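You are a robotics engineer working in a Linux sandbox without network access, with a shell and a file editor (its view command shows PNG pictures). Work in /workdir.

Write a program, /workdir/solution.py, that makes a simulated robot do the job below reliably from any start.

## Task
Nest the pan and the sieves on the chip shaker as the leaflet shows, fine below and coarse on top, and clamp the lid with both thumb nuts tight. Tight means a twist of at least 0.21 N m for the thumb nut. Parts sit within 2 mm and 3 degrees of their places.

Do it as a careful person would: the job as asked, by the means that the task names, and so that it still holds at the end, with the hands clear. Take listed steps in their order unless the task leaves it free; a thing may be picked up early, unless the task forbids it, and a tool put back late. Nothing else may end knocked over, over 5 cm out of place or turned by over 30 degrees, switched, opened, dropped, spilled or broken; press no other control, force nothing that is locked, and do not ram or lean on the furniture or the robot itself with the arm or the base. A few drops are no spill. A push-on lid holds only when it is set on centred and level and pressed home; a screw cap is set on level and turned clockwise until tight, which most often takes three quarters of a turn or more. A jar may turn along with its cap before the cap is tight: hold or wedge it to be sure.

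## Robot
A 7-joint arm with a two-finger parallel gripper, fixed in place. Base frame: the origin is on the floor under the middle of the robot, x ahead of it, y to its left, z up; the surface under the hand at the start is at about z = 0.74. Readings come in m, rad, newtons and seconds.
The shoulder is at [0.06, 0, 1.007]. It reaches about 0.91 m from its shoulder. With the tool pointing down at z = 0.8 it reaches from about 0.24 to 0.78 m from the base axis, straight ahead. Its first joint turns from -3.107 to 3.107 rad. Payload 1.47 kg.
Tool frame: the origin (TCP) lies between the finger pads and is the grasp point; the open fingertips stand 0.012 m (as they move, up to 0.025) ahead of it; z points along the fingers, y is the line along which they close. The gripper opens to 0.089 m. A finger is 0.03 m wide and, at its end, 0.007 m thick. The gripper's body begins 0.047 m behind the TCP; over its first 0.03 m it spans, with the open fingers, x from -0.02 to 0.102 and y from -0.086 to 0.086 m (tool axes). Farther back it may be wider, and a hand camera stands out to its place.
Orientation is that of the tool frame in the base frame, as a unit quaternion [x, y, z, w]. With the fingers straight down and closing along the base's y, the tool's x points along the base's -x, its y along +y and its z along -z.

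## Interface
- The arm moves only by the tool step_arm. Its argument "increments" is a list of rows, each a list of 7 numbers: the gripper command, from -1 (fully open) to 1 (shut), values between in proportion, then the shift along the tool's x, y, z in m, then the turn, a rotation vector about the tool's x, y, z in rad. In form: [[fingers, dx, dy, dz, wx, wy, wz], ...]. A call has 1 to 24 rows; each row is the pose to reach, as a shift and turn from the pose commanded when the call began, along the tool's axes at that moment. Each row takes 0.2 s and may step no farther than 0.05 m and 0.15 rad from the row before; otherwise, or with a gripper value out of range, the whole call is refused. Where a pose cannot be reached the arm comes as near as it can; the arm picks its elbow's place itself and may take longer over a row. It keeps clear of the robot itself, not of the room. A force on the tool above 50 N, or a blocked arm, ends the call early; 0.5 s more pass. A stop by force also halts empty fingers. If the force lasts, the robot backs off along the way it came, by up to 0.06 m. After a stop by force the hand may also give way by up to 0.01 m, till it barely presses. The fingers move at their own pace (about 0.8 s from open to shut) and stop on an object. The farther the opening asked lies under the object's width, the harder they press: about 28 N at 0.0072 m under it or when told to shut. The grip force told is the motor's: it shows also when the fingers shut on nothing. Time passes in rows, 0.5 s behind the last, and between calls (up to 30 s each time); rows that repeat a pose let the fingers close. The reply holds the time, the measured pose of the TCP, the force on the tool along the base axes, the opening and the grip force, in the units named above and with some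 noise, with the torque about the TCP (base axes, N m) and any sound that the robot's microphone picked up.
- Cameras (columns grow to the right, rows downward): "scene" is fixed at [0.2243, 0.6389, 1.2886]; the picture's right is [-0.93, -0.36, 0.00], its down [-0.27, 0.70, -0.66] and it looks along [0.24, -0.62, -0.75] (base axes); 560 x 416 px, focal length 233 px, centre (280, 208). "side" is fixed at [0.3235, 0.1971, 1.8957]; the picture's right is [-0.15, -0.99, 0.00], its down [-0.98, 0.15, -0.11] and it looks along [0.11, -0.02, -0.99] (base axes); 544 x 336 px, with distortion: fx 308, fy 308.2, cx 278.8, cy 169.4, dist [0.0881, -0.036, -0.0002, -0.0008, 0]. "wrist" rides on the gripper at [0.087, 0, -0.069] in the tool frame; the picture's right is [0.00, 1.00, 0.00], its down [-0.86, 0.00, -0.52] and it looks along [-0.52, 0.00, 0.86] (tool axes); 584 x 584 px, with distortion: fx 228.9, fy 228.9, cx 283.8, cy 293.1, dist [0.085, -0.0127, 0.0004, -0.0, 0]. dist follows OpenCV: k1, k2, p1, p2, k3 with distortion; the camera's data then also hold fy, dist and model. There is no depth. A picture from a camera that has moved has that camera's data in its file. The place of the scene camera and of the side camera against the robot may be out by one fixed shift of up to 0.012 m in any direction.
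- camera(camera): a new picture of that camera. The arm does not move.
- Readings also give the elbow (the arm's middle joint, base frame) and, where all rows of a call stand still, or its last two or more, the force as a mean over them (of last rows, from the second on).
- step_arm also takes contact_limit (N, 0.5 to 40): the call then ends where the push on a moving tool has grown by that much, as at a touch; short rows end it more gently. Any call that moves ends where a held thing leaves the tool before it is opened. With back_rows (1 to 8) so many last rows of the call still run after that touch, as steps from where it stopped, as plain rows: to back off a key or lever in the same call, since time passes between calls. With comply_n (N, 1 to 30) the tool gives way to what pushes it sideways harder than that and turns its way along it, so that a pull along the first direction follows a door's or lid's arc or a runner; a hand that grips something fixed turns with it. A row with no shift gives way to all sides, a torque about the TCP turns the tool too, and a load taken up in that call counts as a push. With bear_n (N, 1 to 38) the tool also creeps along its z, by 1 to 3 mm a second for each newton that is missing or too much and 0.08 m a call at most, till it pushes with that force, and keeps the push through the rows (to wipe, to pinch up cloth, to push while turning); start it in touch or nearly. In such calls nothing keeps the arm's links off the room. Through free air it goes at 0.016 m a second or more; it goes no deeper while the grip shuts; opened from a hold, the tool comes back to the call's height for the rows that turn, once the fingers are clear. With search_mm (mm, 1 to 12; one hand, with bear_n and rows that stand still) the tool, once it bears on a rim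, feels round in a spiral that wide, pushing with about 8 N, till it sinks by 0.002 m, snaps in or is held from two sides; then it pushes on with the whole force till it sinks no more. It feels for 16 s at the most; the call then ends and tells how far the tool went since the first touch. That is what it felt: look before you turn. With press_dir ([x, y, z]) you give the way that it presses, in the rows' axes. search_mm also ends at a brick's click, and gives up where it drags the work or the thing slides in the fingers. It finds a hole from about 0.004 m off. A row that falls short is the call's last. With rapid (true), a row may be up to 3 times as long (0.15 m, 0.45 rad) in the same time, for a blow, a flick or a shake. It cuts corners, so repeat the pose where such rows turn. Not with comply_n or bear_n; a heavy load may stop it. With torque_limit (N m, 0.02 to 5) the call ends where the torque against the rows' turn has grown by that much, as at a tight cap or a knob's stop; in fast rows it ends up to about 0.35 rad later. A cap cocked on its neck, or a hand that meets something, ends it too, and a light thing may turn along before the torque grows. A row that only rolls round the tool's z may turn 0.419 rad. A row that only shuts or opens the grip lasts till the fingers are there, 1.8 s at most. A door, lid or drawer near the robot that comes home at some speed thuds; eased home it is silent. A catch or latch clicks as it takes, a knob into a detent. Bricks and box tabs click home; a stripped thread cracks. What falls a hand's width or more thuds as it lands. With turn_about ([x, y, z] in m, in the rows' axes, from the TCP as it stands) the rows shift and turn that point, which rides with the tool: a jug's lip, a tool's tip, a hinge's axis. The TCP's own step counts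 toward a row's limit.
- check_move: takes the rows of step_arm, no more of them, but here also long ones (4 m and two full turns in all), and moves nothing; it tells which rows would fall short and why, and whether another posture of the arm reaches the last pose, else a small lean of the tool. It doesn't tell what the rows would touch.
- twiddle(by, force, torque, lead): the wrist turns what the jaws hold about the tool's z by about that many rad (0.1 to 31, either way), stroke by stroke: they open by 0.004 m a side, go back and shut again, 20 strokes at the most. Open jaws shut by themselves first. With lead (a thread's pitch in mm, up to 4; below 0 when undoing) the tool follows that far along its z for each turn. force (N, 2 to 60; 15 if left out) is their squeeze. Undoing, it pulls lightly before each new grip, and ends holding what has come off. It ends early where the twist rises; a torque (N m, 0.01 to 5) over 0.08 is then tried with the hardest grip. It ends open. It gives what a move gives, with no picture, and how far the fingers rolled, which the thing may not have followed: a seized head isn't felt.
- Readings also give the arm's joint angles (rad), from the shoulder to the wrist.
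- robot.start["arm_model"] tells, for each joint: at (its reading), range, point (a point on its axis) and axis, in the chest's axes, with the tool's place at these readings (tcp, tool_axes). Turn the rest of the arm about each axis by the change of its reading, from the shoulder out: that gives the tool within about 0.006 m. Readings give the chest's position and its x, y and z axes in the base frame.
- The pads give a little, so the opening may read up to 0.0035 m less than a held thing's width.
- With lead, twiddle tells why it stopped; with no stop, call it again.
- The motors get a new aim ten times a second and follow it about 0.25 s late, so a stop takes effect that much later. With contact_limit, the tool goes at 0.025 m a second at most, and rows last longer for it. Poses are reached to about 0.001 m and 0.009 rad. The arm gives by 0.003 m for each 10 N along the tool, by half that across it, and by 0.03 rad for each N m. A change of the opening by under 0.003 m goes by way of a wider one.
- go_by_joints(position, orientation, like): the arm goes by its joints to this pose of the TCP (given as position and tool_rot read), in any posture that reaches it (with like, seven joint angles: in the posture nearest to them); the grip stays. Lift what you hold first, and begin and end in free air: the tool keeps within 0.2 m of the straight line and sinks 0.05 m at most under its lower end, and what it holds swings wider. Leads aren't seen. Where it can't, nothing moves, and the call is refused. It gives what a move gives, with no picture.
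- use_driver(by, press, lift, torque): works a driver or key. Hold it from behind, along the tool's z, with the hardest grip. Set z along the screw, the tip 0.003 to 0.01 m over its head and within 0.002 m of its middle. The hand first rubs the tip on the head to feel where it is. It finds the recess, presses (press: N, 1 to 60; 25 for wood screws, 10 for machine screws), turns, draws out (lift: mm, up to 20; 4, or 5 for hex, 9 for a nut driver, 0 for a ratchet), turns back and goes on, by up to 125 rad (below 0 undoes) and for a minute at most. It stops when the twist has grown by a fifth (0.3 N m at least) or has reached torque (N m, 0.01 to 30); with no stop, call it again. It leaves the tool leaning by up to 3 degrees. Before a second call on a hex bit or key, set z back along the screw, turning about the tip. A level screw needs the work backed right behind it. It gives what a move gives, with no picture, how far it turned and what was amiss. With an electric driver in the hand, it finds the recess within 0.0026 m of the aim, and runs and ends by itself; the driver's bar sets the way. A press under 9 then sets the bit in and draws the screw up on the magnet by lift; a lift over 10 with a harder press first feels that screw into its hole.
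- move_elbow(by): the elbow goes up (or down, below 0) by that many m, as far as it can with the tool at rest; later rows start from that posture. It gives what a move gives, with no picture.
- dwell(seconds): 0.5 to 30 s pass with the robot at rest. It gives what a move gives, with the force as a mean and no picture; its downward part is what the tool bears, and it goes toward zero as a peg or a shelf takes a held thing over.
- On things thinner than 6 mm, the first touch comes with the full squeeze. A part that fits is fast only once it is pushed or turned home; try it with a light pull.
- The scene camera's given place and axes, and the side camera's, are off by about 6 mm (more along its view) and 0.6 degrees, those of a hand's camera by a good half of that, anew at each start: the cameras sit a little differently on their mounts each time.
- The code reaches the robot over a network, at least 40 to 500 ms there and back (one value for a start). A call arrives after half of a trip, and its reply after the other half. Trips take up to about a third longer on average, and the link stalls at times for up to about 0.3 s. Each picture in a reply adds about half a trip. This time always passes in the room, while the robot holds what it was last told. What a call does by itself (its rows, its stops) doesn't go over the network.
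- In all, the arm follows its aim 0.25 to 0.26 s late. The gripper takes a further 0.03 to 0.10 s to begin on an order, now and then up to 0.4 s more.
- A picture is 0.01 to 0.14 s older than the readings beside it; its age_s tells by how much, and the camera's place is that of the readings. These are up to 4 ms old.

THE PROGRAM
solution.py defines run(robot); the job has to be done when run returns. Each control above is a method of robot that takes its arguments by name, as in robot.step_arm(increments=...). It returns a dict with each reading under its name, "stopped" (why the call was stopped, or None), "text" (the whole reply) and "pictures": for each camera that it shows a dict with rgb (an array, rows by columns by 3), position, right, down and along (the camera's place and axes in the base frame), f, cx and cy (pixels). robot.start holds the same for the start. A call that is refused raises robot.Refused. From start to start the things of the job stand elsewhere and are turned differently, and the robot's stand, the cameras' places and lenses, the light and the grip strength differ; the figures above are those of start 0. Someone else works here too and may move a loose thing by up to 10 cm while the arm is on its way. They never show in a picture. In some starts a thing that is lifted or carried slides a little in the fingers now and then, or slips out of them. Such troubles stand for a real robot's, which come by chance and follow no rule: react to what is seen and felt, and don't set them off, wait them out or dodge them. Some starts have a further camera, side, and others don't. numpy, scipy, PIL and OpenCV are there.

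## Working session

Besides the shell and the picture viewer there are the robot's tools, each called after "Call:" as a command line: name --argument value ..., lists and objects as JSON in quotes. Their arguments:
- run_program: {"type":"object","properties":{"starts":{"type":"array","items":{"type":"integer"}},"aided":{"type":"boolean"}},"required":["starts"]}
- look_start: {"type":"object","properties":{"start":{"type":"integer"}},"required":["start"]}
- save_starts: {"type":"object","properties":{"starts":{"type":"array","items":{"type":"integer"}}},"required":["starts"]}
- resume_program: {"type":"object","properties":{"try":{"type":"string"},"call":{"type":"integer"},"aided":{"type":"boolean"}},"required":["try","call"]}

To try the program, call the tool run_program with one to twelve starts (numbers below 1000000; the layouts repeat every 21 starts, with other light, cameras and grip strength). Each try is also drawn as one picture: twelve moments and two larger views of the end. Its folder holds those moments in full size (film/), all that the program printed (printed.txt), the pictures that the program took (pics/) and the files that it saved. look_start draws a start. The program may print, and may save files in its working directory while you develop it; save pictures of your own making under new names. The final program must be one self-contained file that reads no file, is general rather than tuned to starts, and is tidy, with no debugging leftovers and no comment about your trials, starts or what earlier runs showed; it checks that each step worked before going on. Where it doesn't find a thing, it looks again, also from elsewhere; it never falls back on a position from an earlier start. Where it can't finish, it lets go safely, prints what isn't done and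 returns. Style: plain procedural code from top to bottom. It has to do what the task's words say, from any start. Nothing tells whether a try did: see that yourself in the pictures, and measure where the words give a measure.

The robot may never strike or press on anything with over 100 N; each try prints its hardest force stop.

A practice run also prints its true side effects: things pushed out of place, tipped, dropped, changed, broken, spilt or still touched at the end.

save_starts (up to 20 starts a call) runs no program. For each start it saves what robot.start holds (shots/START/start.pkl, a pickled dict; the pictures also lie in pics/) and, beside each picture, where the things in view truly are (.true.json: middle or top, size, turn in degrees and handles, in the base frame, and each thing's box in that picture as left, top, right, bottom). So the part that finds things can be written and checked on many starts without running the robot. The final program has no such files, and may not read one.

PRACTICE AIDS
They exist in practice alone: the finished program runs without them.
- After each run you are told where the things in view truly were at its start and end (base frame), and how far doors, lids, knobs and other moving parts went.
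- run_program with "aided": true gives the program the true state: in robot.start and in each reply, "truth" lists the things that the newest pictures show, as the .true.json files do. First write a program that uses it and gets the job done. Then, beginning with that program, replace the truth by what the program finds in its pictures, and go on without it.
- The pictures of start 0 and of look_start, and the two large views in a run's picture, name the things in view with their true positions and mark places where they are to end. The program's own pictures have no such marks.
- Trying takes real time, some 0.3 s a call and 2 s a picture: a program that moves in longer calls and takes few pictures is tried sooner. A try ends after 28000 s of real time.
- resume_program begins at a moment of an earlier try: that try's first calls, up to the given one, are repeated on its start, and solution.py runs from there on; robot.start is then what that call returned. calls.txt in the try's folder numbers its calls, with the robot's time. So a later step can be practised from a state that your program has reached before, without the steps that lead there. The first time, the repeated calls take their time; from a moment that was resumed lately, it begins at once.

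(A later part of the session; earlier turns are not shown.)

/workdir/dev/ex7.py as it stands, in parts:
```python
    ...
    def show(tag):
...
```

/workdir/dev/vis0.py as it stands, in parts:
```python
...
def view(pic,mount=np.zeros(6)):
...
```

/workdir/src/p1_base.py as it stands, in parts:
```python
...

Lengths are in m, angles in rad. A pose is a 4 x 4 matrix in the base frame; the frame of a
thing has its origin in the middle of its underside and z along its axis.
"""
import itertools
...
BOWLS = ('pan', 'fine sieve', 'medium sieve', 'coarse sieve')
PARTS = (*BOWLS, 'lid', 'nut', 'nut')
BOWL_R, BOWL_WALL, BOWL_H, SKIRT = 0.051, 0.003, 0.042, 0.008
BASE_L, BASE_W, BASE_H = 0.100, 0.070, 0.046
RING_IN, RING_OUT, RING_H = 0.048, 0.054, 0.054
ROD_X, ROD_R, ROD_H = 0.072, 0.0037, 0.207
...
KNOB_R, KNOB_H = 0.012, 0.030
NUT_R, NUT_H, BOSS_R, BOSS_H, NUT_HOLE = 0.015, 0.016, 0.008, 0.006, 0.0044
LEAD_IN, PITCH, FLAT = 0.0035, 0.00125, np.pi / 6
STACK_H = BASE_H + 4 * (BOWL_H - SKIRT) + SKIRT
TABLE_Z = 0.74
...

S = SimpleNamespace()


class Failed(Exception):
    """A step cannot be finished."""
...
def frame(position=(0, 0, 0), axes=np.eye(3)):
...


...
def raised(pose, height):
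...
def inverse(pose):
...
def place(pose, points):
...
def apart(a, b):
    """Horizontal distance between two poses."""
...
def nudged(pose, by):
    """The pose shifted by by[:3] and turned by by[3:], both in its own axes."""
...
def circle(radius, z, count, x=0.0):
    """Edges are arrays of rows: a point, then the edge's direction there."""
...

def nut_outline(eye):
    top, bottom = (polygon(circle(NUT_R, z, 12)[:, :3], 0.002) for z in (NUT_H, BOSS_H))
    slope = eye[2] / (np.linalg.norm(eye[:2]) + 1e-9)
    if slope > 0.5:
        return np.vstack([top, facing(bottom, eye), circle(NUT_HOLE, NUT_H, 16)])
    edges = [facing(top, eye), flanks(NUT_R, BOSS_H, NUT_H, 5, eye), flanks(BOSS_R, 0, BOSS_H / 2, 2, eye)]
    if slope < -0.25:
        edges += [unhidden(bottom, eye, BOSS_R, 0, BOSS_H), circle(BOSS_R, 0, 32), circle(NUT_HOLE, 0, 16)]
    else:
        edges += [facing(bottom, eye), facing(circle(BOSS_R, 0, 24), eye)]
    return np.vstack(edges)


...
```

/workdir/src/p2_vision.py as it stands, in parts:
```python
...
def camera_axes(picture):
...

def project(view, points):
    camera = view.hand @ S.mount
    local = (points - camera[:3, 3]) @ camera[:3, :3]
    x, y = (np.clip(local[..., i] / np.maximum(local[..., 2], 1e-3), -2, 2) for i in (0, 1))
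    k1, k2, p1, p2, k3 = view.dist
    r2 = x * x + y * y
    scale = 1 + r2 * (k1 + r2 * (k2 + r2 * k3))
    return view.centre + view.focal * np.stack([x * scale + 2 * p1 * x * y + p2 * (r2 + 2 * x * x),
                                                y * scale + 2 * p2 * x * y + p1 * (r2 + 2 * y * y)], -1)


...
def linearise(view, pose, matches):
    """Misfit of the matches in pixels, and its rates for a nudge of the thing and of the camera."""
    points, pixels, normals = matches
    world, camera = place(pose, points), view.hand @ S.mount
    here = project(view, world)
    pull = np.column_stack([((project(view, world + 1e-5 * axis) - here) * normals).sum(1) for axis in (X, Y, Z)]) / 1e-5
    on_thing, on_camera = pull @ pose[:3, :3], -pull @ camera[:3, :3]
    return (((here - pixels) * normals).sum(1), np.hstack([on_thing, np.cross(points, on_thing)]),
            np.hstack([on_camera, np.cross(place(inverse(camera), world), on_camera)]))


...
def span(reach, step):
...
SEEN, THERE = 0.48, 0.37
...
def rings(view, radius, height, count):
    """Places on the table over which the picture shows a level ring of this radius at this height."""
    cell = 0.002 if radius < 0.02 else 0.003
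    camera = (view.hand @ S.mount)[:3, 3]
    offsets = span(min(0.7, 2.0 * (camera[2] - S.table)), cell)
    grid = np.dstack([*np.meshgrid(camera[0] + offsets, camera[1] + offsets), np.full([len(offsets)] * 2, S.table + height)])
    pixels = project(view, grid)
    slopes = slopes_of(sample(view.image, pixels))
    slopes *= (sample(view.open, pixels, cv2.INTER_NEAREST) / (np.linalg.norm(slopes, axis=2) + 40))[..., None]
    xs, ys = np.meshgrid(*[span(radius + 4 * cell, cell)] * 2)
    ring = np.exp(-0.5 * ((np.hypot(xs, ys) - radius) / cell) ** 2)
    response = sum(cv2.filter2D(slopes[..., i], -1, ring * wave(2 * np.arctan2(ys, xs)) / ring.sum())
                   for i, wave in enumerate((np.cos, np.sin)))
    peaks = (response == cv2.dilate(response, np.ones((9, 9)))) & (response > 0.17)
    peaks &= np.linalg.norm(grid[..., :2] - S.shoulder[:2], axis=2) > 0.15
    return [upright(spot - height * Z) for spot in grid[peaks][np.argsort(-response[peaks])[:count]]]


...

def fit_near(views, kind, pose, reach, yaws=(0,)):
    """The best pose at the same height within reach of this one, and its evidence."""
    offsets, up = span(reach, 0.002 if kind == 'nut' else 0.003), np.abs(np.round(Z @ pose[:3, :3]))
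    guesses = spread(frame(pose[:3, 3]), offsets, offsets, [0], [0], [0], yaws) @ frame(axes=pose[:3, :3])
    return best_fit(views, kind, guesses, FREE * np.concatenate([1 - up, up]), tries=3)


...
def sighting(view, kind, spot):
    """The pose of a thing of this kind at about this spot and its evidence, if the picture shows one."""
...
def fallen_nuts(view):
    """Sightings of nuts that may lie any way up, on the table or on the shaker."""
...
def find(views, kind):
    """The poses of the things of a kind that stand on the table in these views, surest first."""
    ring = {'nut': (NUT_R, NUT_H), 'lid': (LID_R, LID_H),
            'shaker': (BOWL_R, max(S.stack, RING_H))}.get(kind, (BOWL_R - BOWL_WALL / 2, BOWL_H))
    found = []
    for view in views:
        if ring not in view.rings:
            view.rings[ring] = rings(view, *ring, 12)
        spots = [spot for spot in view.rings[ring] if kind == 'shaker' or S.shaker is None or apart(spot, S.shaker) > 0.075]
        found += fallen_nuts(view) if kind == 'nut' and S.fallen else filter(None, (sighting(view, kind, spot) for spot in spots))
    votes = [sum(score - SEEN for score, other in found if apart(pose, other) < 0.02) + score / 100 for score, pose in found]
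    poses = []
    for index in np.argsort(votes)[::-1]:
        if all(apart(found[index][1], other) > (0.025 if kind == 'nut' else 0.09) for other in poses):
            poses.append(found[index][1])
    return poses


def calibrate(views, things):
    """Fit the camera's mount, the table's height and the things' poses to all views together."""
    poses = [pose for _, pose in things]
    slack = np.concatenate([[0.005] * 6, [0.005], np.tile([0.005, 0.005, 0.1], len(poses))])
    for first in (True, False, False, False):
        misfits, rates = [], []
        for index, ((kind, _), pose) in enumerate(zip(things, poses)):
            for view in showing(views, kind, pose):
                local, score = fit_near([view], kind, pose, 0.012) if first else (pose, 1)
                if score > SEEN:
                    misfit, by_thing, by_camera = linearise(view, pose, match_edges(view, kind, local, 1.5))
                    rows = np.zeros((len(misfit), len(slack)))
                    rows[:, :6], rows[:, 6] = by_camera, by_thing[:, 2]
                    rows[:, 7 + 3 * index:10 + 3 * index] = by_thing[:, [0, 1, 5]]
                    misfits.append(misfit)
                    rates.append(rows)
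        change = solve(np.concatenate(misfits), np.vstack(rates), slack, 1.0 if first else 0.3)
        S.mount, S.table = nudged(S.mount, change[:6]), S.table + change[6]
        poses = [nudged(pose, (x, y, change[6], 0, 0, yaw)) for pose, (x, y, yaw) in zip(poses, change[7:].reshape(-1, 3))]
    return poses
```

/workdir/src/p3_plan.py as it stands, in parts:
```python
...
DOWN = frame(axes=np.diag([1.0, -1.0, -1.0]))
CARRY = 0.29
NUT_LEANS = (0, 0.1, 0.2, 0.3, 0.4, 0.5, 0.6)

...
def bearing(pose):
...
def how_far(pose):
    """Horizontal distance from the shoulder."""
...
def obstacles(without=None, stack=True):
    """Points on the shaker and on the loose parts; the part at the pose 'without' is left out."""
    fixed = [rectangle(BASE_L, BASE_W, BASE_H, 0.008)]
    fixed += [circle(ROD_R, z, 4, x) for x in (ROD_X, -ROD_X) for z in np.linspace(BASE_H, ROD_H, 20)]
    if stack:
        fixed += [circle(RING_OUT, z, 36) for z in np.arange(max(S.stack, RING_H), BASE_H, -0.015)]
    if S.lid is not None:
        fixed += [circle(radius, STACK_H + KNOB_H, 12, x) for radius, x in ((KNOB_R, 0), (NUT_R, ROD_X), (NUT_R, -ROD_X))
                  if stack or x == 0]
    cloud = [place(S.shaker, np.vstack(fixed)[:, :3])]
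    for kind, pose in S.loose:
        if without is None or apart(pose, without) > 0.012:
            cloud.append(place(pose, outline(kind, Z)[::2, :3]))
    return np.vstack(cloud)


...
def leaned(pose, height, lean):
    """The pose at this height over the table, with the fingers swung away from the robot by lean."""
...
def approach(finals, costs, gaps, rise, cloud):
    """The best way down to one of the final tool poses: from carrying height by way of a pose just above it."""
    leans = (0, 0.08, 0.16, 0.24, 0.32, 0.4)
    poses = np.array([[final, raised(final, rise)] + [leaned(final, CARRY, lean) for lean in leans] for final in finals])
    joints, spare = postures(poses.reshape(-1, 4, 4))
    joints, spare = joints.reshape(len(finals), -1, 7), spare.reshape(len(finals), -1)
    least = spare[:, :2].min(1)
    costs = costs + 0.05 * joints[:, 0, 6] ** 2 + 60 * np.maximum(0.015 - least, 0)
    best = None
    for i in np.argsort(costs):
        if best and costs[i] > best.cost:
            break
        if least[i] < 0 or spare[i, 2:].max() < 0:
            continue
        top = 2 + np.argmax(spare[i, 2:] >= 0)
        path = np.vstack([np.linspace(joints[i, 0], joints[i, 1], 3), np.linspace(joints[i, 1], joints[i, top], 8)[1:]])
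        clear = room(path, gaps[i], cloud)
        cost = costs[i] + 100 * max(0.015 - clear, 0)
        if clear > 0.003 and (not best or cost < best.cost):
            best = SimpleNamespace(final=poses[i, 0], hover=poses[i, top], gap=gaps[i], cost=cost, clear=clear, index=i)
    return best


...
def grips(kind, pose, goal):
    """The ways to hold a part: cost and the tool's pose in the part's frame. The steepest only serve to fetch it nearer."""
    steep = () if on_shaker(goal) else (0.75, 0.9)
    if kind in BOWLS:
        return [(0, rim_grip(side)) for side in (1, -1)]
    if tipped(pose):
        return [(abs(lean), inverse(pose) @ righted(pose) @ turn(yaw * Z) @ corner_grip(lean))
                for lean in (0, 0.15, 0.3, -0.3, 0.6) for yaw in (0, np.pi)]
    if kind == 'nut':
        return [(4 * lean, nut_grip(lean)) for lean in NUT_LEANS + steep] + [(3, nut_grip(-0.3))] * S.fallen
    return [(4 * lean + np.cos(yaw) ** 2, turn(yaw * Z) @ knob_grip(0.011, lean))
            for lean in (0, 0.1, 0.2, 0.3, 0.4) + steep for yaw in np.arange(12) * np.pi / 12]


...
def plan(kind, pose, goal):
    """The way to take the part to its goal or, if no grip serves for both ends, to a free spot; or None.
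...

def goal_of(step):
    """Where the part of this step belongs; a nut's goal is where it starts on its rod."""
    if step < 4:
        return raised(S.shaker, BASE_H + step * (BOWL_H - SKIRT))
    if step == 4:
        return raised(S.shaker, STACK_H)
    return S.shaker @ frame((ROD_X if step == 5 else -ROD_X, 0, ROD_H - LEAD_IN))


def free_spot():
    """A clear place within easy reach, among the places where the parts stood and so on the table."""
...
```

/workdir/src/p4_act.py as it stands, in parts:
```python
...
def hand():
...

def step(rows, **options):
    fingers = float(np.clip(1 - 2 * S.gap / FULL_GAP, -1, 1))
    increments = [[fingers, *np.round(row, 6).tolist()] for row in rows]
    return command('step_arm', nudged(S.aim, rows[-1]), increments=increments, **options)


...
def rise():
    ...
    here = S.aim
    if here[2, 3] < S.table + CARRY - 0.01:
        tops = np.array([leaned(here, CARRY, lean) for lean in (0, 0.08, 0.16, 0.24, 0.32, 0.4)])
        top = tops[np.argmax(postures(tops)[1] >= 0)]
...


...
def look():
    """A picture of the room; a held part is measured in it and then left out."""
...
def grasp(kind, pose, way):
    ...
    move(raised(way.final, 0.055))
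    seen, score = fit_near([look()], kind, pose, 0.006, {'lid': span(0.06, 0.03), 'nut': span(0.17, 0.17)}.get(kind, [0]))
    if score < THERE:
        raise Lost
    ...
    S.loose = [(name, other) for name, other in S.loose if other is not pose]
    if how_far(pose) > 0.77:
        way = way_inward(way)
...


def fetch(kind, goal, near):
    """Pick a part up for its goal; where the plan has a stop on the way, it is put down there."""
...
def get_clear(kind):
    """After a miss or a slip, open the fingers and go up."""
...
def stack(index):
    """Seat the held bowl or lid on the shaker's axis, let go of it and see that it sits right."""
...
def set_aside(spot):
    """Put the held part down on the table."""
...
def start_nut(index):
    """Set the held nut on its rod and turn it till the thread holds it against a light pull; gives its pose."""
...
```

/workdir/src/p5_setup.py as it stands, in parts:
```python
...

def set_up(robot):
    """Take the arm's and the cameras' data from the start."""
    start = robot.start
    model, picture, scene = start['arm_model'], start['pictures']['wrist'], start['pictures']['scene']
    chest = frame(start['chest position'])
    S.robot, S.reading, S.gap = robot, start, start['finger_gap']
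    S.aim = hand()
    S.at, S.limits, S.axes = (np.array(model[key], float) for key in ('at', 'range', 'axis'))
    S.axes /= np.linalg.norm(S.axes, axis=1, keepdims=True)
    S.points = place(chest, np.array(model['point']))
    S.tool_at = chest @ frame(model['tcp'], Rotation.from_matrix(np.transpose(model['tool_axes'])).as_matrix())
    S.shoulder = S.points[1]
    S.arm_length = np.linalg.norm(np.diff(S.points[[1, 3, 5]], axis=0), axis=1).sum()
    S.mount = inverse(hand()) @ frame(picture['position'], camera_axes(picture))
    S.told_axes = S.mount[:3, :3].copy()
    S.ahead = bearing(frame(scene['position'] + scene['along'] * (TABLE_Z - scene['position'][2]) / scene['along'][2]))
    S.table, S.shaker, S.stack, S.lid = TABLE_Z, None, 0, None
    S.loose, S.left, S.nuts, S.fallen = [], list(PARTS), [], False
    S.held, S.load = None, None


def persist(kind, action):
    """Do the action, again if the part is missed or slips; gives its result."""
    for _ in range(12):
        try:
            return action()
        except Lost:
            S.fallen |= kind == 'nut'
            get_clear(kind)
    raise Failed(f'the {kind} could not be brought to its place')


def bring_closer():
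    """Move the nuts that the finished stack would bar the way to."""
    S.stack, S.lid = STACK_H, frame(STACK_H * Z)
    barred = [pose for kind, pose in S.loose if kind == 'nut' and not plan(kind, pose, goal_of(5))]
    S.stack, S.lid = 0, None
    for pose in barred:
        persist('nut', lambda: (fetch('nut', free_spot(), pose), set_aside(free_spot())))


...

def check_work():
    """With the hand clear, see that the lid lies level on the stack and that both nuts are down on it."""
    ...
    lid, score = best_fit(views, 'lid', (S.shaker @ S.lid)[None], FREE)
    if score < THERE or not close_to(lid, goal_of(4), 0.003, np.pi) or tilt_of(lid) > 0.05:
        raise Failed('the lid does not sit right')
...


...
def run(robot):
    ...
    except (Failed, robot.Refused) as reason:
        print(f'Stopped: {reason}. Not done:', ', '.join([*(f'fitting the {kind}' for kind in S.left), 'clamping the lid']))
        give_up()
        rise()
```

```bash
cd /workdir; python3 - <<'E'
def sub(f,a,b):
    s=open(f).read(); assert s.count(a)==1,(f,a,s.count(a)); open(f,'w').write(s.replace(a,b))
p='src/p1_base.py'
sub(p,'''Lengths are in m, angles in rad. A pose is a 4 x 4 matrix in the base frame; the frame of a
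thing has its origin in the middle of its underside and z along its axis.
''','''The things are found by fitting their outlines to pictures of the wrist camera. Each part is
looked at again before it is gripped, in the fingers and in its place; one that has been moved or
has slipped is looked for and fetched anew. The job itself is do_job, at the end of the file.

Lengths are in m, angles in rad. A pose is a 4 x 4 matrix in the base frame; the frame of a
thing has its origin in the middle of its underside and z along its axis.
''')
sub(p,'''S = SimpleNamespace()
''','''# What is known about the robot and the job so far; set_up lists the fields.
S = SimpleNamespace()
''')
sub(p,'''def nut_outline(eye):
''','''def nut_outline(eye):
    """The edges of a nut that show from above, from the side or from below."""
''')
p='src/p2_vision.py'
sub(p,'''def project(view, points):
''','''def project(view, points):
    """The pixels at which points of the room show."""
''')
sub(p,'''    pull = np.column_stack([((project(view, world + 1e-5 * axis) - here) * normals).sum(1) for axis in (X, Y, Z)]) / 1e-5
''','''    shifts = np.array([project(view, world + 1e-5 * axis) - here for axis in (X, Y, Z)]) / 1e-5
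    pull = (shifts * normals).sum(2).T
''')
sub(p,'''    grid = np.dstack([*np.meshgrid(camera[0] + offsets, camera[1] + offsets), np.full([len(offsets)] * 2, S.table + height)])
''','''    level = np.full((len(offsets), len(offsets)), S.table + height)
    grid = np.dstack([*np.meshgrid(camera[0] + offsets, camera[1] + offsets), level])
''')
sub(p,'''        if ring not in view.rings:
            view.rings[ring] = rings(view, *ring, 12)
        spots = [spot for spot in view.rings[ring] if kind == 'shaker' or S.shaker is None or apart(spot, S.shaker) > 0.075]
        found += fallen_nuts(view) if kind == 'nut' and S.fallen else filter(None, (sighting(view, kind, spot) for spot in spots))
    votes = [sum(score - SEEN for score, other in found if apart(pose, other) < 0.02) + score / 100 for score, pose in found]
''','''        if kind == 'nut' and S.fallen:
            found += fallen_nuts(view)
            continue
        if ring not in view.rings:
            view.rings[ring] = rings(view, *ring, 12)
        found += filter(None, (sighting(view, kind, spot) for spot in view.rings[ring]
                               if kind == 'shaker' or S.shaker is None or apart(spot, S.shaker) > 0.075))
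    votes = [sum(more - SEEN for more, other in found if apart(pose, other) < 0.02) + score / 100
             for score, pose in found]
''')
sub(p,'''        poses = [nudged(pose, (x, y, change[6], 0, 0, yaw)) for pose, (x, y, yaw) in zip(poses, change[7:].reshape(-1, 3))]
''','''        poses = [nudged(pose, (x, y, change[6], 0, 0, yaw))
                 for pose, (x, y, yaw) in zip(poses, change[7:].reshape(-1, 3))]
''')
sub(p,'''def fit_near(views, kind, pose, reach, yaws=(0,)):''','''def fit_near(views, kind, pose, reach, yaws=(0,)):''')
p='src/p3_plan.py'
sub(p,'''CARRY = 0.29
NUT_LEANS''','''# The height over the table at which parts are carried, and the distance at which the hand has to lean to reach one.
CARRY, FAR = 0.29, 0.77
HOVER_LEANS = (0, 0.08, 0.16, 0.24, 0.32, 0.4)
NUT_LEANS''')
sub(p,'''        fixed += [circle(radius, STACK_H + KNOB_H, 12, x) for radius, x in ((KNOB_R, 0), (NUT_R, ROD_X), (NUT_R, -ROD_X))
                  if stack or x == 0]
''','''        fixed.append(circle(KNOB_R, STACK_H + KNOB_H, 12))
        fixed += [circle(NUT_R, STACK_H + KNOB_H, 12, x) for x in (ROD_X, -ROD_X) if stack]
''')
sub(p,'''    leans = (0, 0.08, 0.16, 0.24, 0.32, 0.4)
    poses = np.array([[final, raised(final, rise)] + [leaned(final, CARRY, lean) for lean in leans] for final in finals])
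''','''    poses = np.array([[final, raised(final, rise)] + [leaned(final, CARRY, lean) for lean in HOVER_LEANS]
                      for final in finals])
''')
sub(p,'''    """The ways to hold a part: cost and the tool's pose in the part's frame. The steepest only serve to fetch it nearer."""
''','''    """The ways to hold a part: cost and the tool's pose in its frame. Steep ones only serve to bring it nearer."""
''')
sub(p,'''def goal_of(step):
    """Where the part of this step belongs; a nut's goal is where it starts on its rod."""
    if step < 4:
        return raised(S.shaker, BASE_H + step * (BOWL_H - SKIRT))
    if step == 4:
        return raised(S.shaker, STACK_H)
    return S.shaker @ frame((ROD_X if step == 5 else -ROD_X, 0, ROD_H - LEAD_IN))
''','''def goal_of(index):
    """Where the part with this index in PARTS belongs; a nut's goal is where it starts on its rod."""
    if index < LID:
        return raised(S.shaker, BASE_H + index * (BOWL_H - SKIRT))
    if index == LID:
        return raised(S.shaker, STACK_H)
    return S.shaker @ frame((ROD_X if index == FIRST_NUT else -ROD_X, 0, ROD_H - LEAD_IN))
''')
sub('src/p1_base.py','''PARTS = (*BOWLS, 'lid', 'nut', 'nut')
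''','''PARTS = (*BOWLS, 'lid', 'nut', 'nut')
LID, FIRST_NUT = PARTS.index('lid'), PARTS.index('nut')
''')
p='src/p4_act.py'
sub(p,"for lean in (0, 0.08, 0.16, 0.24, 0.32, 0.4)])","for lean in HOVER_LEANS])")
sub(p,"how_far(pose) > 0.77","how_far(pose) > FAR")
sub(p,'''def step(rows, **options):
''','''def step(rows, **options):
    """Run rows of shifts and turns with the fingers as they were last set."""
''')
sub(p,'''    seen, score = fit_near([look()], kind, pose, 0.006, {'lid': span(0.06, 0.03), 'nut': span(0.17, 0.17)}.get(kind, [0]))
''','''    yaws = {'lid': span(0.06, 0.03), 'nut': span(0.17, 0.17)}.get(kind, [0])
    seen, score = fit_near([look()], kind, pose, 0.006, yaws)
''')
p='src/p5_setup.py'
s=open(p).read()
a=s.index('def set_up'); b=s.index('def check_work')
s=s[:a]+'''def set_up(robot):
    """Take the arm's and the cameras' data from the start."""
    start = robot.start
    model, picture, scene = start['arm_model'], start['pictures']['wrist'], start['pictures']['scene']
    # The last reading, and the opening and the pose last commanded.
    S.robot, S.reading, S.gap = robot, start, start['finger_gap']
    S.aim = hand()
    # The arm's joints.
    chest = frame(start['chest position'])
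    S.at, S.limits, S.axes = (np.array(model[key], float) for key in ('at', 'range', 'axis'))
    S.axes /= np.linalg.norm(S.axes, axis=1, keepdims=True)
    S.points = place(chest, np.array(model['point']))
    S.tool_at = chest @ frame(model['tcp'], Rotation.from_matrix(np.transpose(model['tool_axes'])).as_matrix())
    S.shoulder = S.points[1]
    S.arm_length = np.linalg.norm(np.diff(S.points[[1, 3, 5]], axis=0), axis=1).sum()
    # The wrist camera's pose on the hand, and the bearing of the place that the scene camera watches.
    S.mount = inverse(hand()) @ frame(picture['position'], camera_axes(picture))
    S.told_axes = S.mount[:3, :3].copy()
    S.ahead = bearing(frame(scene['position'] + scene['along'] * (TABLE_Z - scene['position'][2]) / scene['along'][2]))
    # The table's height, the shaker's pose, the height of the stack, the lid's pose on the shaker, the nuts on it.
    S.table, S.shaker, S.stack, S.lid, S.nuts = TABLE_Z, None, 0, None, []
    # The parts still to be fitted, where they are, where they first stood, and whether a nut may have fallen over.
    S.left, S.loose, S.on_table, S.fallen = list(PARTS), [], [], False
    # The part in the fingers and its pose in the tool frame.
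    S.held, S.load = None, None


def persist(kind, action, argument):
    """Do the action, again if the part is missed or slips; gives its result."""
    for _ in range(12):
        try:
            return action(argument)
        except Lost:
            S.fallen |= kind == 'nut'
            get_clear(kind)
    raise Failed(f'the {kind} could not be brought to its place')


def barred_nuts():
    """The poses of the nuts that the finished stack would bar the way to."""
    S.stack, S.lid = STACK_H, frame(STACK_H * Z)
    barred = [pose for kind, pose in S.loose if kind == 'nut' and not plan(kind, pose, goal_of(FIRST_NUT))]
    S.stack, S.lid = 0, None
    return barred


def bring_closer(nut):
    fetch('nut', free_spot(), nut)
    set_aside(free_spot())


def fit_part(index):
    fetch(PARTS[index], goal_of(index), goal_of(index))
    return start_nut(index) if PARTS[index] == 'nut' else stack(index)


'''+s[b:]
open(p,'w').write(s)
sub(p,"goal_of(4)","goal_of(LID)")
sub(p,'''    bring_closer()
    for index, kind in enumerate(PARTS):
        pose = persist(kind, lambda: fit_part(index))
''','''    for nut in barred_nuts():
        persist('nut', bring_closer, nut)
    for index, kind in enumerate(PARTS):
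        pose = persist(kind, fit_part, index)
''')
sub(p,'''        print(f'Stopped: {reason}. Not done:', ', '.join([*(f'fitting the {kind}' for kind in S.left), 'clamping the lid']))
''','''        undone = [f'fitting the {kind}' for kind in S.left] + ['clamping the lid']
        print(f"Stopped: {reason}. Not done: {', '.join(undone)}.")
''')
E
./build.sh final; awk 'length>120 {print FILENAME":"FNR": "length": "$0}' src/*.py; sed -n '/^def check_work/,$p' src/p5_setup.py; python3 t11.py 0 6 | cut -c1-250
```

```text
built
def check_work():
    """With the hand clear, see that the lid lies level on the stack and that both nuts are down on it."""
    views = shaker_views()
    lid, score = best_fit(views, 'lid', (S.shaker @ S.lid)[None], FREE)
    if score < THERE or not close_to(lid, goal_of(LID), 0.003, np.pi) or tilt_of(lid) > 0.05:
        raise Failed('the lid does not sit right')
    for nut in S.nuts:
        if abs((see_nut(views, nut) - nut)[2, 3]) > 0.003:
            raise Failed('a nut is not down on the lid')


def give_up():
    """Put down what the hand holds: on a free spot or, if that cannot be, on whatever is below."""
    for put_down in (lambda: set_aside(free_spot()), lambda: lift(-CARRY - 0.1, 0.005, contact_limit=3)):
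        try:
            if S.held:
                put_down()
        except (Failed, Lost, S.robot.Refused):
            continue
    S.held = None
    set_gap(max(S.gap, 0.048))


def do_job():
    lift(max(0, S.table + 0.36 - hand()[2, 3]), 0.03)
    take_stock()
    for nut in barred_nuts():
        persist('nut', bring_closer, nut)
    for index, kind in enumerate(PARTS):
        pose = persist(kind, fit_part, index)
        S.left.remove(kind)
        if kind in BOWLS:
            S.stack = goal_of(index)[2, 3] - S.table + BOWL_H
        elif kind == 'lid':
            S.lid = inverse(S.shaker) @ upright((*pose[:2, 3], S.table + STACK_H), yaw_of(pose))
        else:
            S.nuts.append(run_down(pose))
    clamp()
    check_work()


def run(robot):
    set_up(robot)
    try:
        do_job()
        print('Done: the stack is nested and both nuts are tight.')
    except (Failed, robot.Refused) as reason:
        undone = [f'fitting the {kind}' for kind in S.left] + ['clamping the lid']
        print(f"Stopped: {reason}. Not done: {', '.join(undone)}.")
        give_up()
        rise()
 0 | pan L0.0 c26,14 fine L0.0 c37,14 medi L0.0 c37,20 coar L0.1 c34,32 lid L0.0 c30,29 nut L0.0 c21,21 R3.8 S0.0,3.8 nut L0.1 c23,18 R3.4 S0.0,3.8 8.7s
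 6 | pan L0.0 c37,14 fine L0.0 c33,13 medi L0.3 c26,20 coar L0.0 c37,17 lid L0.0 c30,29 nut FAIL nut L0.0 c23,21 R3.8 S0.0,3.8 8.4s
```

Call:
run_program --starts '[60,61,62,63,64,65,66,67,68,69,70,71]'

```text
start 60: the program ran to its end; ended at 1006 s after 498 calls; force stops 0; side effects: none; picture: runs/030_start60/film.png
truly, at the start (base frame, m): chip shaker middle [0.471, -0.222, 0.844], turned 6.0 degrees; catch pan middle [0.66, -0.457, 0.761], turned -135.0 degrees; fine sieve middle [0.59, 0.138, 0.761], turned -24.0 degrees; medium sieve middle [0.455, -0.599, 0.761], turned -135.0 degrees; coarse sieve middle [0.66, -0.015, 0.761], turned -88.0 degrees; clamp lid middle [0.388, 0.017, 0.755], turned 31.0 degrees; thumb nut middle [0.664, -0.178, 0.748], turned 20.0 degrees; thumb nut middle [0.621, -0.322, 0.748], turned -22.0 degrees
truly, at the end (base frame, m): chip shaker middle [0.47, -0.222, 0.844], turned 6.0 degrees; catch pan middle [0.471, -0.222, 0.807], turned -21.0 degrees; fine sieve middle [0.471, -0.222, 0.841], turned -44.0 degrees; medium sieve middle [0.471, -0.222, 0.875], turned -111.0 degrees; coarse sieve middle [0.471, -0.222, 0.909], turned -113.0 degrees; clamp lid middle [0.47, -0.221, 0.945], turned 5.0 degrees; thumb nut middle [0.399, -0.229, 0.944], turned -98.0 degrees; thumb nut middle [0.542, -0.214, 0.944], turned 56.0 degrees
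Done: the stack is nested and both nuts are tight.

start 61: the program ran to its end; ended at 16 s after 9 calls; force stops 0; side effects: none; picture: runs/030_start61/film.png
truly, at the start (base frame, m): chip shaker middle [0.495, -0.055, 0.844], turned -168.0 degrees; catch pan middle [0.767, -0.336, 0.761], turned 162.0 degrees; fine sieve middle [0.688, 0.122, 0.761], turned 135.0 degrees; medium sieve middle [0.431, -0.471, 0.761], turned 114.0 degrees; coarse sieve middle [0.7, -0.1, 0.761], turned -111.0 degrees; clamp lid middle [0.495, 0.184, 0.755], turned -63.0 degrees; thumb nut middle [0.541, -0.451, 0.748], turned -60.0 degrees; thumb nut middle [0.559, -0.291, 0.748], turned 147.0 degrees
truly, at the end (base frame, m): chip shaker middle [0.495, -0.055, 0.844], turned -168.0 degrees; catch pan middle [0.767, -0.336, 0.761], turned 162.0 degrees; fine sieve middle [0.688, 0.122, 0.761], turned 135.0 degrees; medium sieve middle [0.431, -0.471, 0.761], turned 114.0 degrees; coarse sieve middle [0.7, -0.1, 0.761], turned -111.0 degrees; clamp lid middle [0.495, 0.184, 0.755], turned -63.0 degrees; thumb nut middle [0.541, -0.451, 0.748], turned -60.0 degrees; thumb nut middle [0.559, -0.291, 0.748], turned 147.0 degrees
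Stopped: the arm did not get where it was sent. Not done: fitting the pan, fitting the fine sieve, fitting the medium sieve, fitting the coarse sieve, fitting the lid, fitting the nut, fitting the nut, clamping the lid.

start 62: the program ran to its end; ended at 686 s after 412 calls; force stops 0; side effects: none; picture: runs/030_start62/film.png
truly, at the start (base frame, m): chip shaker middle [0.571, 0.042, 0.844], turned -13.0 degrees; catch pan middle [0.661, -0.213, 0.761], turned 137.0 degrees; fine sieve middle [0.556, 0.241, 0.761], turned -101.0 degrees; medium sieve middle [0.42, -0.18, 0.761], turned 104.0 degrees; coarse sieve middle [0.665, 0.382, 0.761], turned 160.0 degrees; clamp lid middle [0.351, 0.32, 0.755], turned -83.0 degrees; thumb nut middle [0.737, 0.111, 0.748], turned -169.0 degrees; thumb nut middle [0.421, 0.122, 0.748], turned 178.0 degrees
truly, at the end (base frame, m): chip shaker middle [0.571, 0.042, 0.844], turned -13.0 degrees; catch pan middle [0.571, 0.041, 0.807], turned 126.0 degrees; fine sieve middle [0.572, 0.042, 0.841], turned -145.0 degrees; medium sieve middle [0.572, 0.042, 0.875], turned 138.0 degrees; coarse sieve middle [0.572, 0.041, 0.909], turned 115.0 degrees; clamp lid middle [0.571, 0.042, 0.945], turned -13.0 degrees; thumb nut middle [0.641, 0.025, 0.944], turned -112.0 degrees; thumb nut middle [0.501, 0.059, 0.944], turned -109.0 degrees; leaflet middle [0.897, -0.003, 0.873], turned -88.0 degrees
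Done: the stack is nested and both nuts are tight.

start 63: the program ran to its end; ended at 705 s after 428 calls; force stops 0; side effects: none; picture: runs/030_start63/film.png
truly, at the start (base frame, m): chip shaker middle [0.674, 0.108, 0.844], turned 137.0 degrees; catch pan middle [0.679, -0.118, 0.761], turned -83.0 degrees; fine sieve middle [0.409, 0.519, 0.761], turned 47.0 degrees; medium sieve middle [0.64, -0.309, 0.761], turned -22.0 degrees; coarse sieve middle [0.728, 0.378, 0.761], turned -45.0 degrees; clamp lid middle [0.53, 0.349, 0.755], turned -14.0 degrees; thumb nut middle [0.493, 0.047, 0.748], turned -170.0 degrees; thumb nut middle [0.385, -0.18, 0.748], turned -145.0 degrees
truly, at the end (base frame, m): chip shaker middle [0.674, 0.108, 0.844], turned 137.0 degrees; catch pan middle [0.674, 0.108, 0.807], turned -124.0 degrees; fine sieve middle [0.674, 0.108, 0.841], turned -27.0 degrees; medium sieve middle [0.675, 0.108, 0.875], turned 13.0 degrees; coarse sieve middle [0.675, 0.108, 0.909], turned 3.0 degrees; clamp lid middle [0.674, 0.109, 0.945], turned -43.0 degrees; thumb nut middle [0.727, 0.059, 0.944], turned -95.0 degrees; thumb nut middle [0.622, 0.157, 0.944], turned -16.0 degrees; leaflet middle [0.928, 0.174, 0.873], turned -90.0 degrees
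Done: the stack is nested and both nuts are tight.

start 64: the program ran to its end; ended at 652 s after 408 calls; force stops 0; side effects: none; picture: runs/030_start64/film.png
truly, at the start (base frame, m): chip shaker middle [0.483, 0.293, 0.844], turned 46.0 degrees; catch pan middle [0.737, 0.316, 0.761], turned -90.0 degrees; fine sieve middle [0.221, 0.618, 0.761], turned -2.0 degrees; medium sieve middle [0.828, 0.092, 0.761], turned -136.0 degrees; coarse sieve middle [0.518, 0.541, 0.761], turned -141.0 degrees; clamp lid middle [0.261, 0.422, 0.755], turned 33.0 degrees; thumb nut middle [0.671, 0.187, 0.748], turned 145.0 degrees; thumb nut middle [0.657, 0.387, 0.748], turned 67.0 degrees
truly, at the end (base frame, m): chip shaker middle [0.483, 0.293, 0.844], turned 46.0 degrees; catch pan middle [0.483, 0.293, 0.807], turned 34.0 degrees; fine sieve middle [0.483, 0.294, 0.841], turned -46.0 degrees; medium sieve middle [0.483, 0.294, 0.875], turned 179.0 degrees; coarse sieve middle [0.484, 0.293, 0.909], turned -171.0 degrees; clamp lid middle [0.483, 0.292, 0.945], turned -134.0 degrees; thumb nut middle [0.433, 0.242, 0.944], turned -113.0 degrees; thumb nut middle [0.534, 0.345, 0.944], turned 104.0 degrees
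Done: the stack is nested and both nuts are tight.

start 65: the program ran to its end; ended at 900 s after 476 calls; force stops 0; side effects: none; picture: runs/030_start65/film.png
truly, at the start (base frame, m): chip shaker middle [0.47, -0.367, 0.844], turned 175.0 degrees; catch pan middle [0.649, -0.476, 0.761], turned 88.0 degrees; fine sieve middle [0.603, 0.085, 0.761], turned -95.0 degrees; medium sieve middle [0.503, -0.677, 0.761], turned -3.0 degrees; coarse sieve middle [0.763, -0.075, 0.761], turned -119.0 degrees; clamp lid middle [0.343, -0.129, 0.755], turned 69.0 degrees; thumb nut middle [0.616, -0.311, 0.748], turned -163.0 degrees; thumb nut middle [0.424, -0.537, 0.748], turned -74.0 degrees
truly, at the end (base frame, m): chip shaker middle [0.47, -0.367, 0.844], turned 175.0 degrees; catch pan middle [0.469, -0.367, 0.807], turned 53.0 degrees; fine sieve middle [0.47, -0.367, 0.841], turned -136.0 degrees; medium sieve middle [0.47, -0.368, 0.875], turned -69.0 degrees; coarse sieve middle [0.47, -0.367, 0.909], turned -170.0 degrees; clamp lid middle [0.469, -0.367, 0.945], turned -5.0 degrees; thumb nut middle [0.541, -0.373, 0.944], turned -152.0 degrees; thumb nut middle [0.398, -0.361, 0.944], turned 39.0 degrees; leaflet middle [0.83, -0.416, 0.873], turned -94.0 degrees
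Done: the stack is nested and both nuts are tight.

start 66: the program ran to its end; ended at 1070 s after 638 calls; force stops 0; side effects: none; picture: runs/030_start66/film.png
truly, at the start (base frame, m): chip shaker middle [0.678, -0.291, 0.844], turned 101.0 degrees; catch pan middle [0.397, -0.44, 0.761], turned 130.0 degrees; fine sieve middle [0.635, 0.22, 0.761], turned -12.0 degrees; medium sieve middle [0.643, -0.588, 0.761], turned -147.0 degrees; coarse sieve middle [0.63, -0.011, 0.761], turned 159.0 degrees; clamp lid middle [0.354, -0.014, 0.755], turned -160.0 degrees; thumb nut middle [0.407, -0.218, 0.748], turned 36.0 degrees; thumb nut middle [0.454, -0.136, 0.748], turned 168.0 degrees
truly, at the end (base frame, m): chip shaker middle [0.678, -0.291, 0.844], turned 101.0 degrees; catch pan middle [0.678, -0.292, 0.807], turned 112.0 degrees; fine sieve middle [0.679, -0.292, 0.841], turned -89.0 degrees; medium sieve middle [0.68, -0.293, 0.875], turned -89.0 degrees; coarse sieve middle [0.679, -0.292, 0.909], turned -159.0 degrees; clamp lid middle [0.68, -0.291, 0.945], turned -79.0 degrees; thumb nut middle [0.693, -0.362, 0.944], turned 61.0 degrees; thumb nut middle [0.664, -0.221, 0.944], turned -103.0 degrees; leaflet middle [0.89, -0.311, 0.873], turned -92.0 degrees
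Done: the stack is nested and both nuts are tight.

start 67: the program ran to its end; ended at 765 s after 441 calls; force stops 0; side effects: none; picture: runs/030_start67/film.png
truly, at the start (base frame, m): chip shaker middle [0.244, -0.366, 0.844], turned 152.0 degrees; catch pan middle [0.615, -0.51, 0.761], turned -178.0 degrees; fine sieve middle [0.739, -0.158, 0.761], turned 132.0 degrees; medium sieve middle [0.265, -0.677, 0.761], turned 36.0 degrees; coarse sieve middle [0.509, -0.373, 0.761], turned -36.0 degrees; clamp lid middle [0.474, -0.149, 0.755], turned 65.0 degrees; thumb nut middle [0.401, -0.6, 0.748], turned -139.0 degrees; thumb nut middle [0.317, -0.559, 0.748], turned 129.0 degrees
truly, at the end (base frame, m): chip shaker middle [0.244, -0.366, 0.844], turned 152.0 degrees; catch pan middle [0.243, -0.367, 0.807], turned -85.0 degrees; fine sieve middle [0.243, -0.367, 0.841], turned 91.0 degrees; medium sieve middle [0.244, -0.367, 0.875], turned 52.0 degrees; coarse sieve middle [0.243, -0.367, 0.909], turned -64.0 degrees; clamp lid middle [0.243, -0.367, 0.945], turned -28.0 degrees; thumb nut middle [0.18, -0.332, 0.944], turned -66.0 degrees; thumb nut middle [0.307, -0.4, 0.944], turned -136.0 degrees
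Done: the stack is nested and both nuts are tight.

start 68: the program ran to its end; ended at 729 s after 463 calls; force stops 0; side effects: none; picture: runs/030_start68/film.png
truly, at the start (base frame, m): chip shaker middle [0.509, -0.169, 0.844], turned -166.0 degrees; catch pan middle [0.746, -0.393, 0.761], turned 178.0 degrees; fine sieve middle [0.584, 0.0, 0.761], turned -2.0 degrees; medium sieve middle [0.689, -0.59, 0.761], turned -137.0 degrees; coarse sieve middle [0.751, -0.004, 0.761], turned -158.0 degrees; clamp lid middle [0.384, 0.049, 0.755], turned 93.0 degrees; thumb nut middle [0.37, -0.309, 0.748], turned -35.0 degrees; thumb nut middle [0.32, -0.405, 0.748], turned -169.0 degrees
truly, at the end (base frame, m): chip shaker middle [0.509, -0.169, 0.844], turned -166.0 degrees; catch pan middle [0.51, -0.169, 0.807], turned -44.0 degrees; fine sieve middle [0.51, -0.169, 0.841], turned -3.0 degrees; medium sieve middle [0.509, -0.169, 0.875], turned 177.0 degrees; coarse sieve middle [0.51, -0.169, 0.909], turned -174.0 degrees; clamp lid middle [0.509, -0.169, 0.945], turned 14.0 degrees; thumb nut middle [0.579, -0.151, 0.944], turned 82.0 degrees; thumb nut middle [0.439, -0.187, 0.944], turned -52.0 degrees
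Done: the stack is nested and both nuts are tight.

start 69: the program ran to its end; ended at 732 s after 454 calls; force stops 0; side effects: none; picture: runs/030_start69/film.png
truly, at the start (base frame, m): chip shaker middle [0.623, -0.205, 0.844], turned -80.0 degrees; catch pan middle [0.311, -0.328, 0.761], turned -79.0 degrees; fine sieve middle [0.727, 0.136, 0.761], turned -13.0 degrees; medium sieve middle [0.689, -0.515, 0.761], turned -81.0 degrees; coarse sieve middle [0.732, -0.003, 0.761], turned -103.0 degrees; clamp lid middle [0.393, -0.03, 0.755], turned 148.0 degrees; thumb nut middle [0.424, -0.154, 0.748], turned 176.0 degrees; thumb nut middle [0.767, -0.307, 0.748], turned -64.0 degrees
truly, at the end (base frame, m): chip shaker middle [0.623, -0.205, 0.844], turned -80.0 degrees; catch pan middle [0.623, -0.205, 0.807], turned -130.0 degrees; fine sieve middle [0.624, -0.205, 0.841], turned 149.0 degrees; medium sieve middle [0.624, -0.205, 0.875], turned -89.0 degrees; coarse sieve middle [0.624, -0.206, 0.909], turned -121.0 degrees; clamp lid middle [0.624, -0.205, 0.945], turned 100.0 degrees; thumb nut middle [0.611, -0.134, 0.944], turned -96.0 degrees; thumb nut middle [0.636, -0.276, 0.944], turned 67.0 degrees; leaflet middle [0.952, -0.014, 0.873], turned -90.0 degrees
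Done: the stack is nested and both nuts are tight.

start 70: the program ran to its end; ended at 663 s after 418 calls; force stops 0; side effects: none; picture: runs/030_start70/film.png
truly, at the start (base frame, m): chip shaker middle [0.412, -0.489, 0.844], turned -137.0 degrees; catch pan middle [0.292, -0.636, 0.761], turned -156.0 degrees; fine sieve middle [0.564, -0.559, 0.761], turned 59.0 degrees; medium sieve middle [0.099, -0.575, 0.761], turned -131.0 degrees; coarse sieve middle [0.665, -0.291, 0.761], turned -177.0 degrees; clamp lid middle [0.424, -0.203, 0.755], turned -41.0 degrees; thumb nut middle [0.332, -0.382, 0.748], turned 134.0 degrees; thumb nut middle [0.238, -0.369, 0.748], turned -134.0 degrees
truly, at the end (base frame, m): chip shaker middle [0.412, -0.489, 0.844], turned -137.0 degrees; catch pan middle [0.412, -0.489, 0.807], turned 135.0 degrees; fine sieve middle [0.413, -0.489, 0.841], turned -80.0 degrees; medium sieve middle [0.412, -0.488, 0.875], turned -147.0 degrees; coarse sieve middle [0.412, -0.489, 0.909], turned 123.0 degrees; clamp lid middle [0.413, -0.489, 0.945], turned -136.0 degrees; thumb nut middle [0.464, -0.44, 0.944], turned 142.0 degrees; thumb nut middle [0.36, -0.538, 0.944], turned -56.0 degrees; leaflet middle [0.718, -0.694, 0.873], turned -139.0 degrees
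Done: the stack is nested and both nuts are tight.

start 71: the program ran to its end; ended at 785 s after 403 calls; force stops 0; side effects: none; picture: runs/030_start71/film.png
truly, at the start (base frame, m): chip shaker middle [0.383, -0.402, 0.844], turned 13.0 degrees; catch pan middle [0.641, -0.284, 0.761], turned 140.0 degrees; fine sieve middle [0.739, 0.166, 0.761], turned -25.0 degrees; medium sieve middle [0.727, -0.569, 0.761], turned -114.0 degrees; coarse sieve middle [0.683, -0.06, 0.761], turned -51.0 degrees; clamp lid middle [0.446, 0.041, 0.755], turned -100.0 degrees; thumb nut middle [0.463, -0.19, 0.748], turned 102.0 degrees; thumb nut middle [0.576, -0.146, 0.748], turned 10.0 degrees
truly, at the end (base frame, m): chip shaker middle [0.383, -0.402, 0.844], turned 13.0 degrees; catch pan middle [0.384, -0.402, 0.807], turned -162.0 degrees; fine sieve middle [0.383, -0.402, 0.841], turned -58.0 degrees; medium sieve middle [0.383, -0.402, 0.875], turned -177.0 degrees; coarse sieve middle [0.383, -0.402, 0.909], turned -108.0 degrees; clamp lid middle [0.383, -0.403, 0.945], turned -168.0 degrees; thumb nut middle [0.453, -0.386, 0.944], turned 167.0 degrees; thumb nut middle [0.313, -0.418, 0.944], turned 32.0 degrees
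Done: the stack is nested and both nuts are tight.
```

```bash
cd /workdir; cat runs/030_start61/calls.txt; ls runs/030_start61/pics | head -20; ls runs/030_start66/pics | wc -l; grep -n camera runs/030_start66/calls.txt | awk -F: '{print $2}' | awk '{printf "%s(%s) ",$1,$2}'
```

```text
1 1.1 s step_arm
2 2.8 s step_arm
3 6.7 s go_by_joints
4 7.0 s camera
5 9.6 s go_by_joints
6 9.8 s camera
7 13.5 s step_arm
8 15.8 s step_arm
000_scene.json
000_scene.png
000_side.json
000_side.png
000_wrist.json
000_wrist.png
005_wrist.json
005_wrist.png
007_wrist.json
007_wrist.png
174
4(6.9) 6(9.4) 8(12.0) 11(21.3) 13(23.9) 15(25.9) 17(28.8) 19(42.2) 21(45.3) 23(48.5) 25(55.7) 29(62.9) 34(70.2) 37(74.7) 39(77.0) 55(96.8) 58(102.2) 61(108.9) 66(115.5) 69(119.9) 71(122.0) 80(133.6) 84(139.7) 88(146.3) 94(156.8) 97(161.4) 99(164.5) 101(167.8) 103(171.0) 106(176.8) 113(187.1) 116(190.9) 118(194.6) 123(201.1) 126(205.8) 128(207.5) 135(217.5) 138(223.2) 141(228.2) 146(234.8) 149(240.4) 151(242.0) 158(252.4) 162(257.4) 165(261.4) 170(268.2) 173(273.4) 175(274.9) 289(512.3) 293(517.3) 298(523.9) 301(529.6) 303(531.1) 367(660.8) 377(675.9) 386(690.2) 396(704.6) 405(720.8) 414(734.4) 425(750.4) 435(764.7) 444(780.8) 454(796.5) 464(810.1) 474(824.7) 482(838.4) 492(854.5) 501(869.1) 511(885.0) 519(898.6) 529(910.9) 539(926.6) 549(939.6) 559(952.6) 569(966.6) 578(981.9) 588(995.2) 597(1011.5) 607(1024.4) 616(1039.6) 626(1053.5) 633(1063.8) 635(1067.0) 637(1070.1) 
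```

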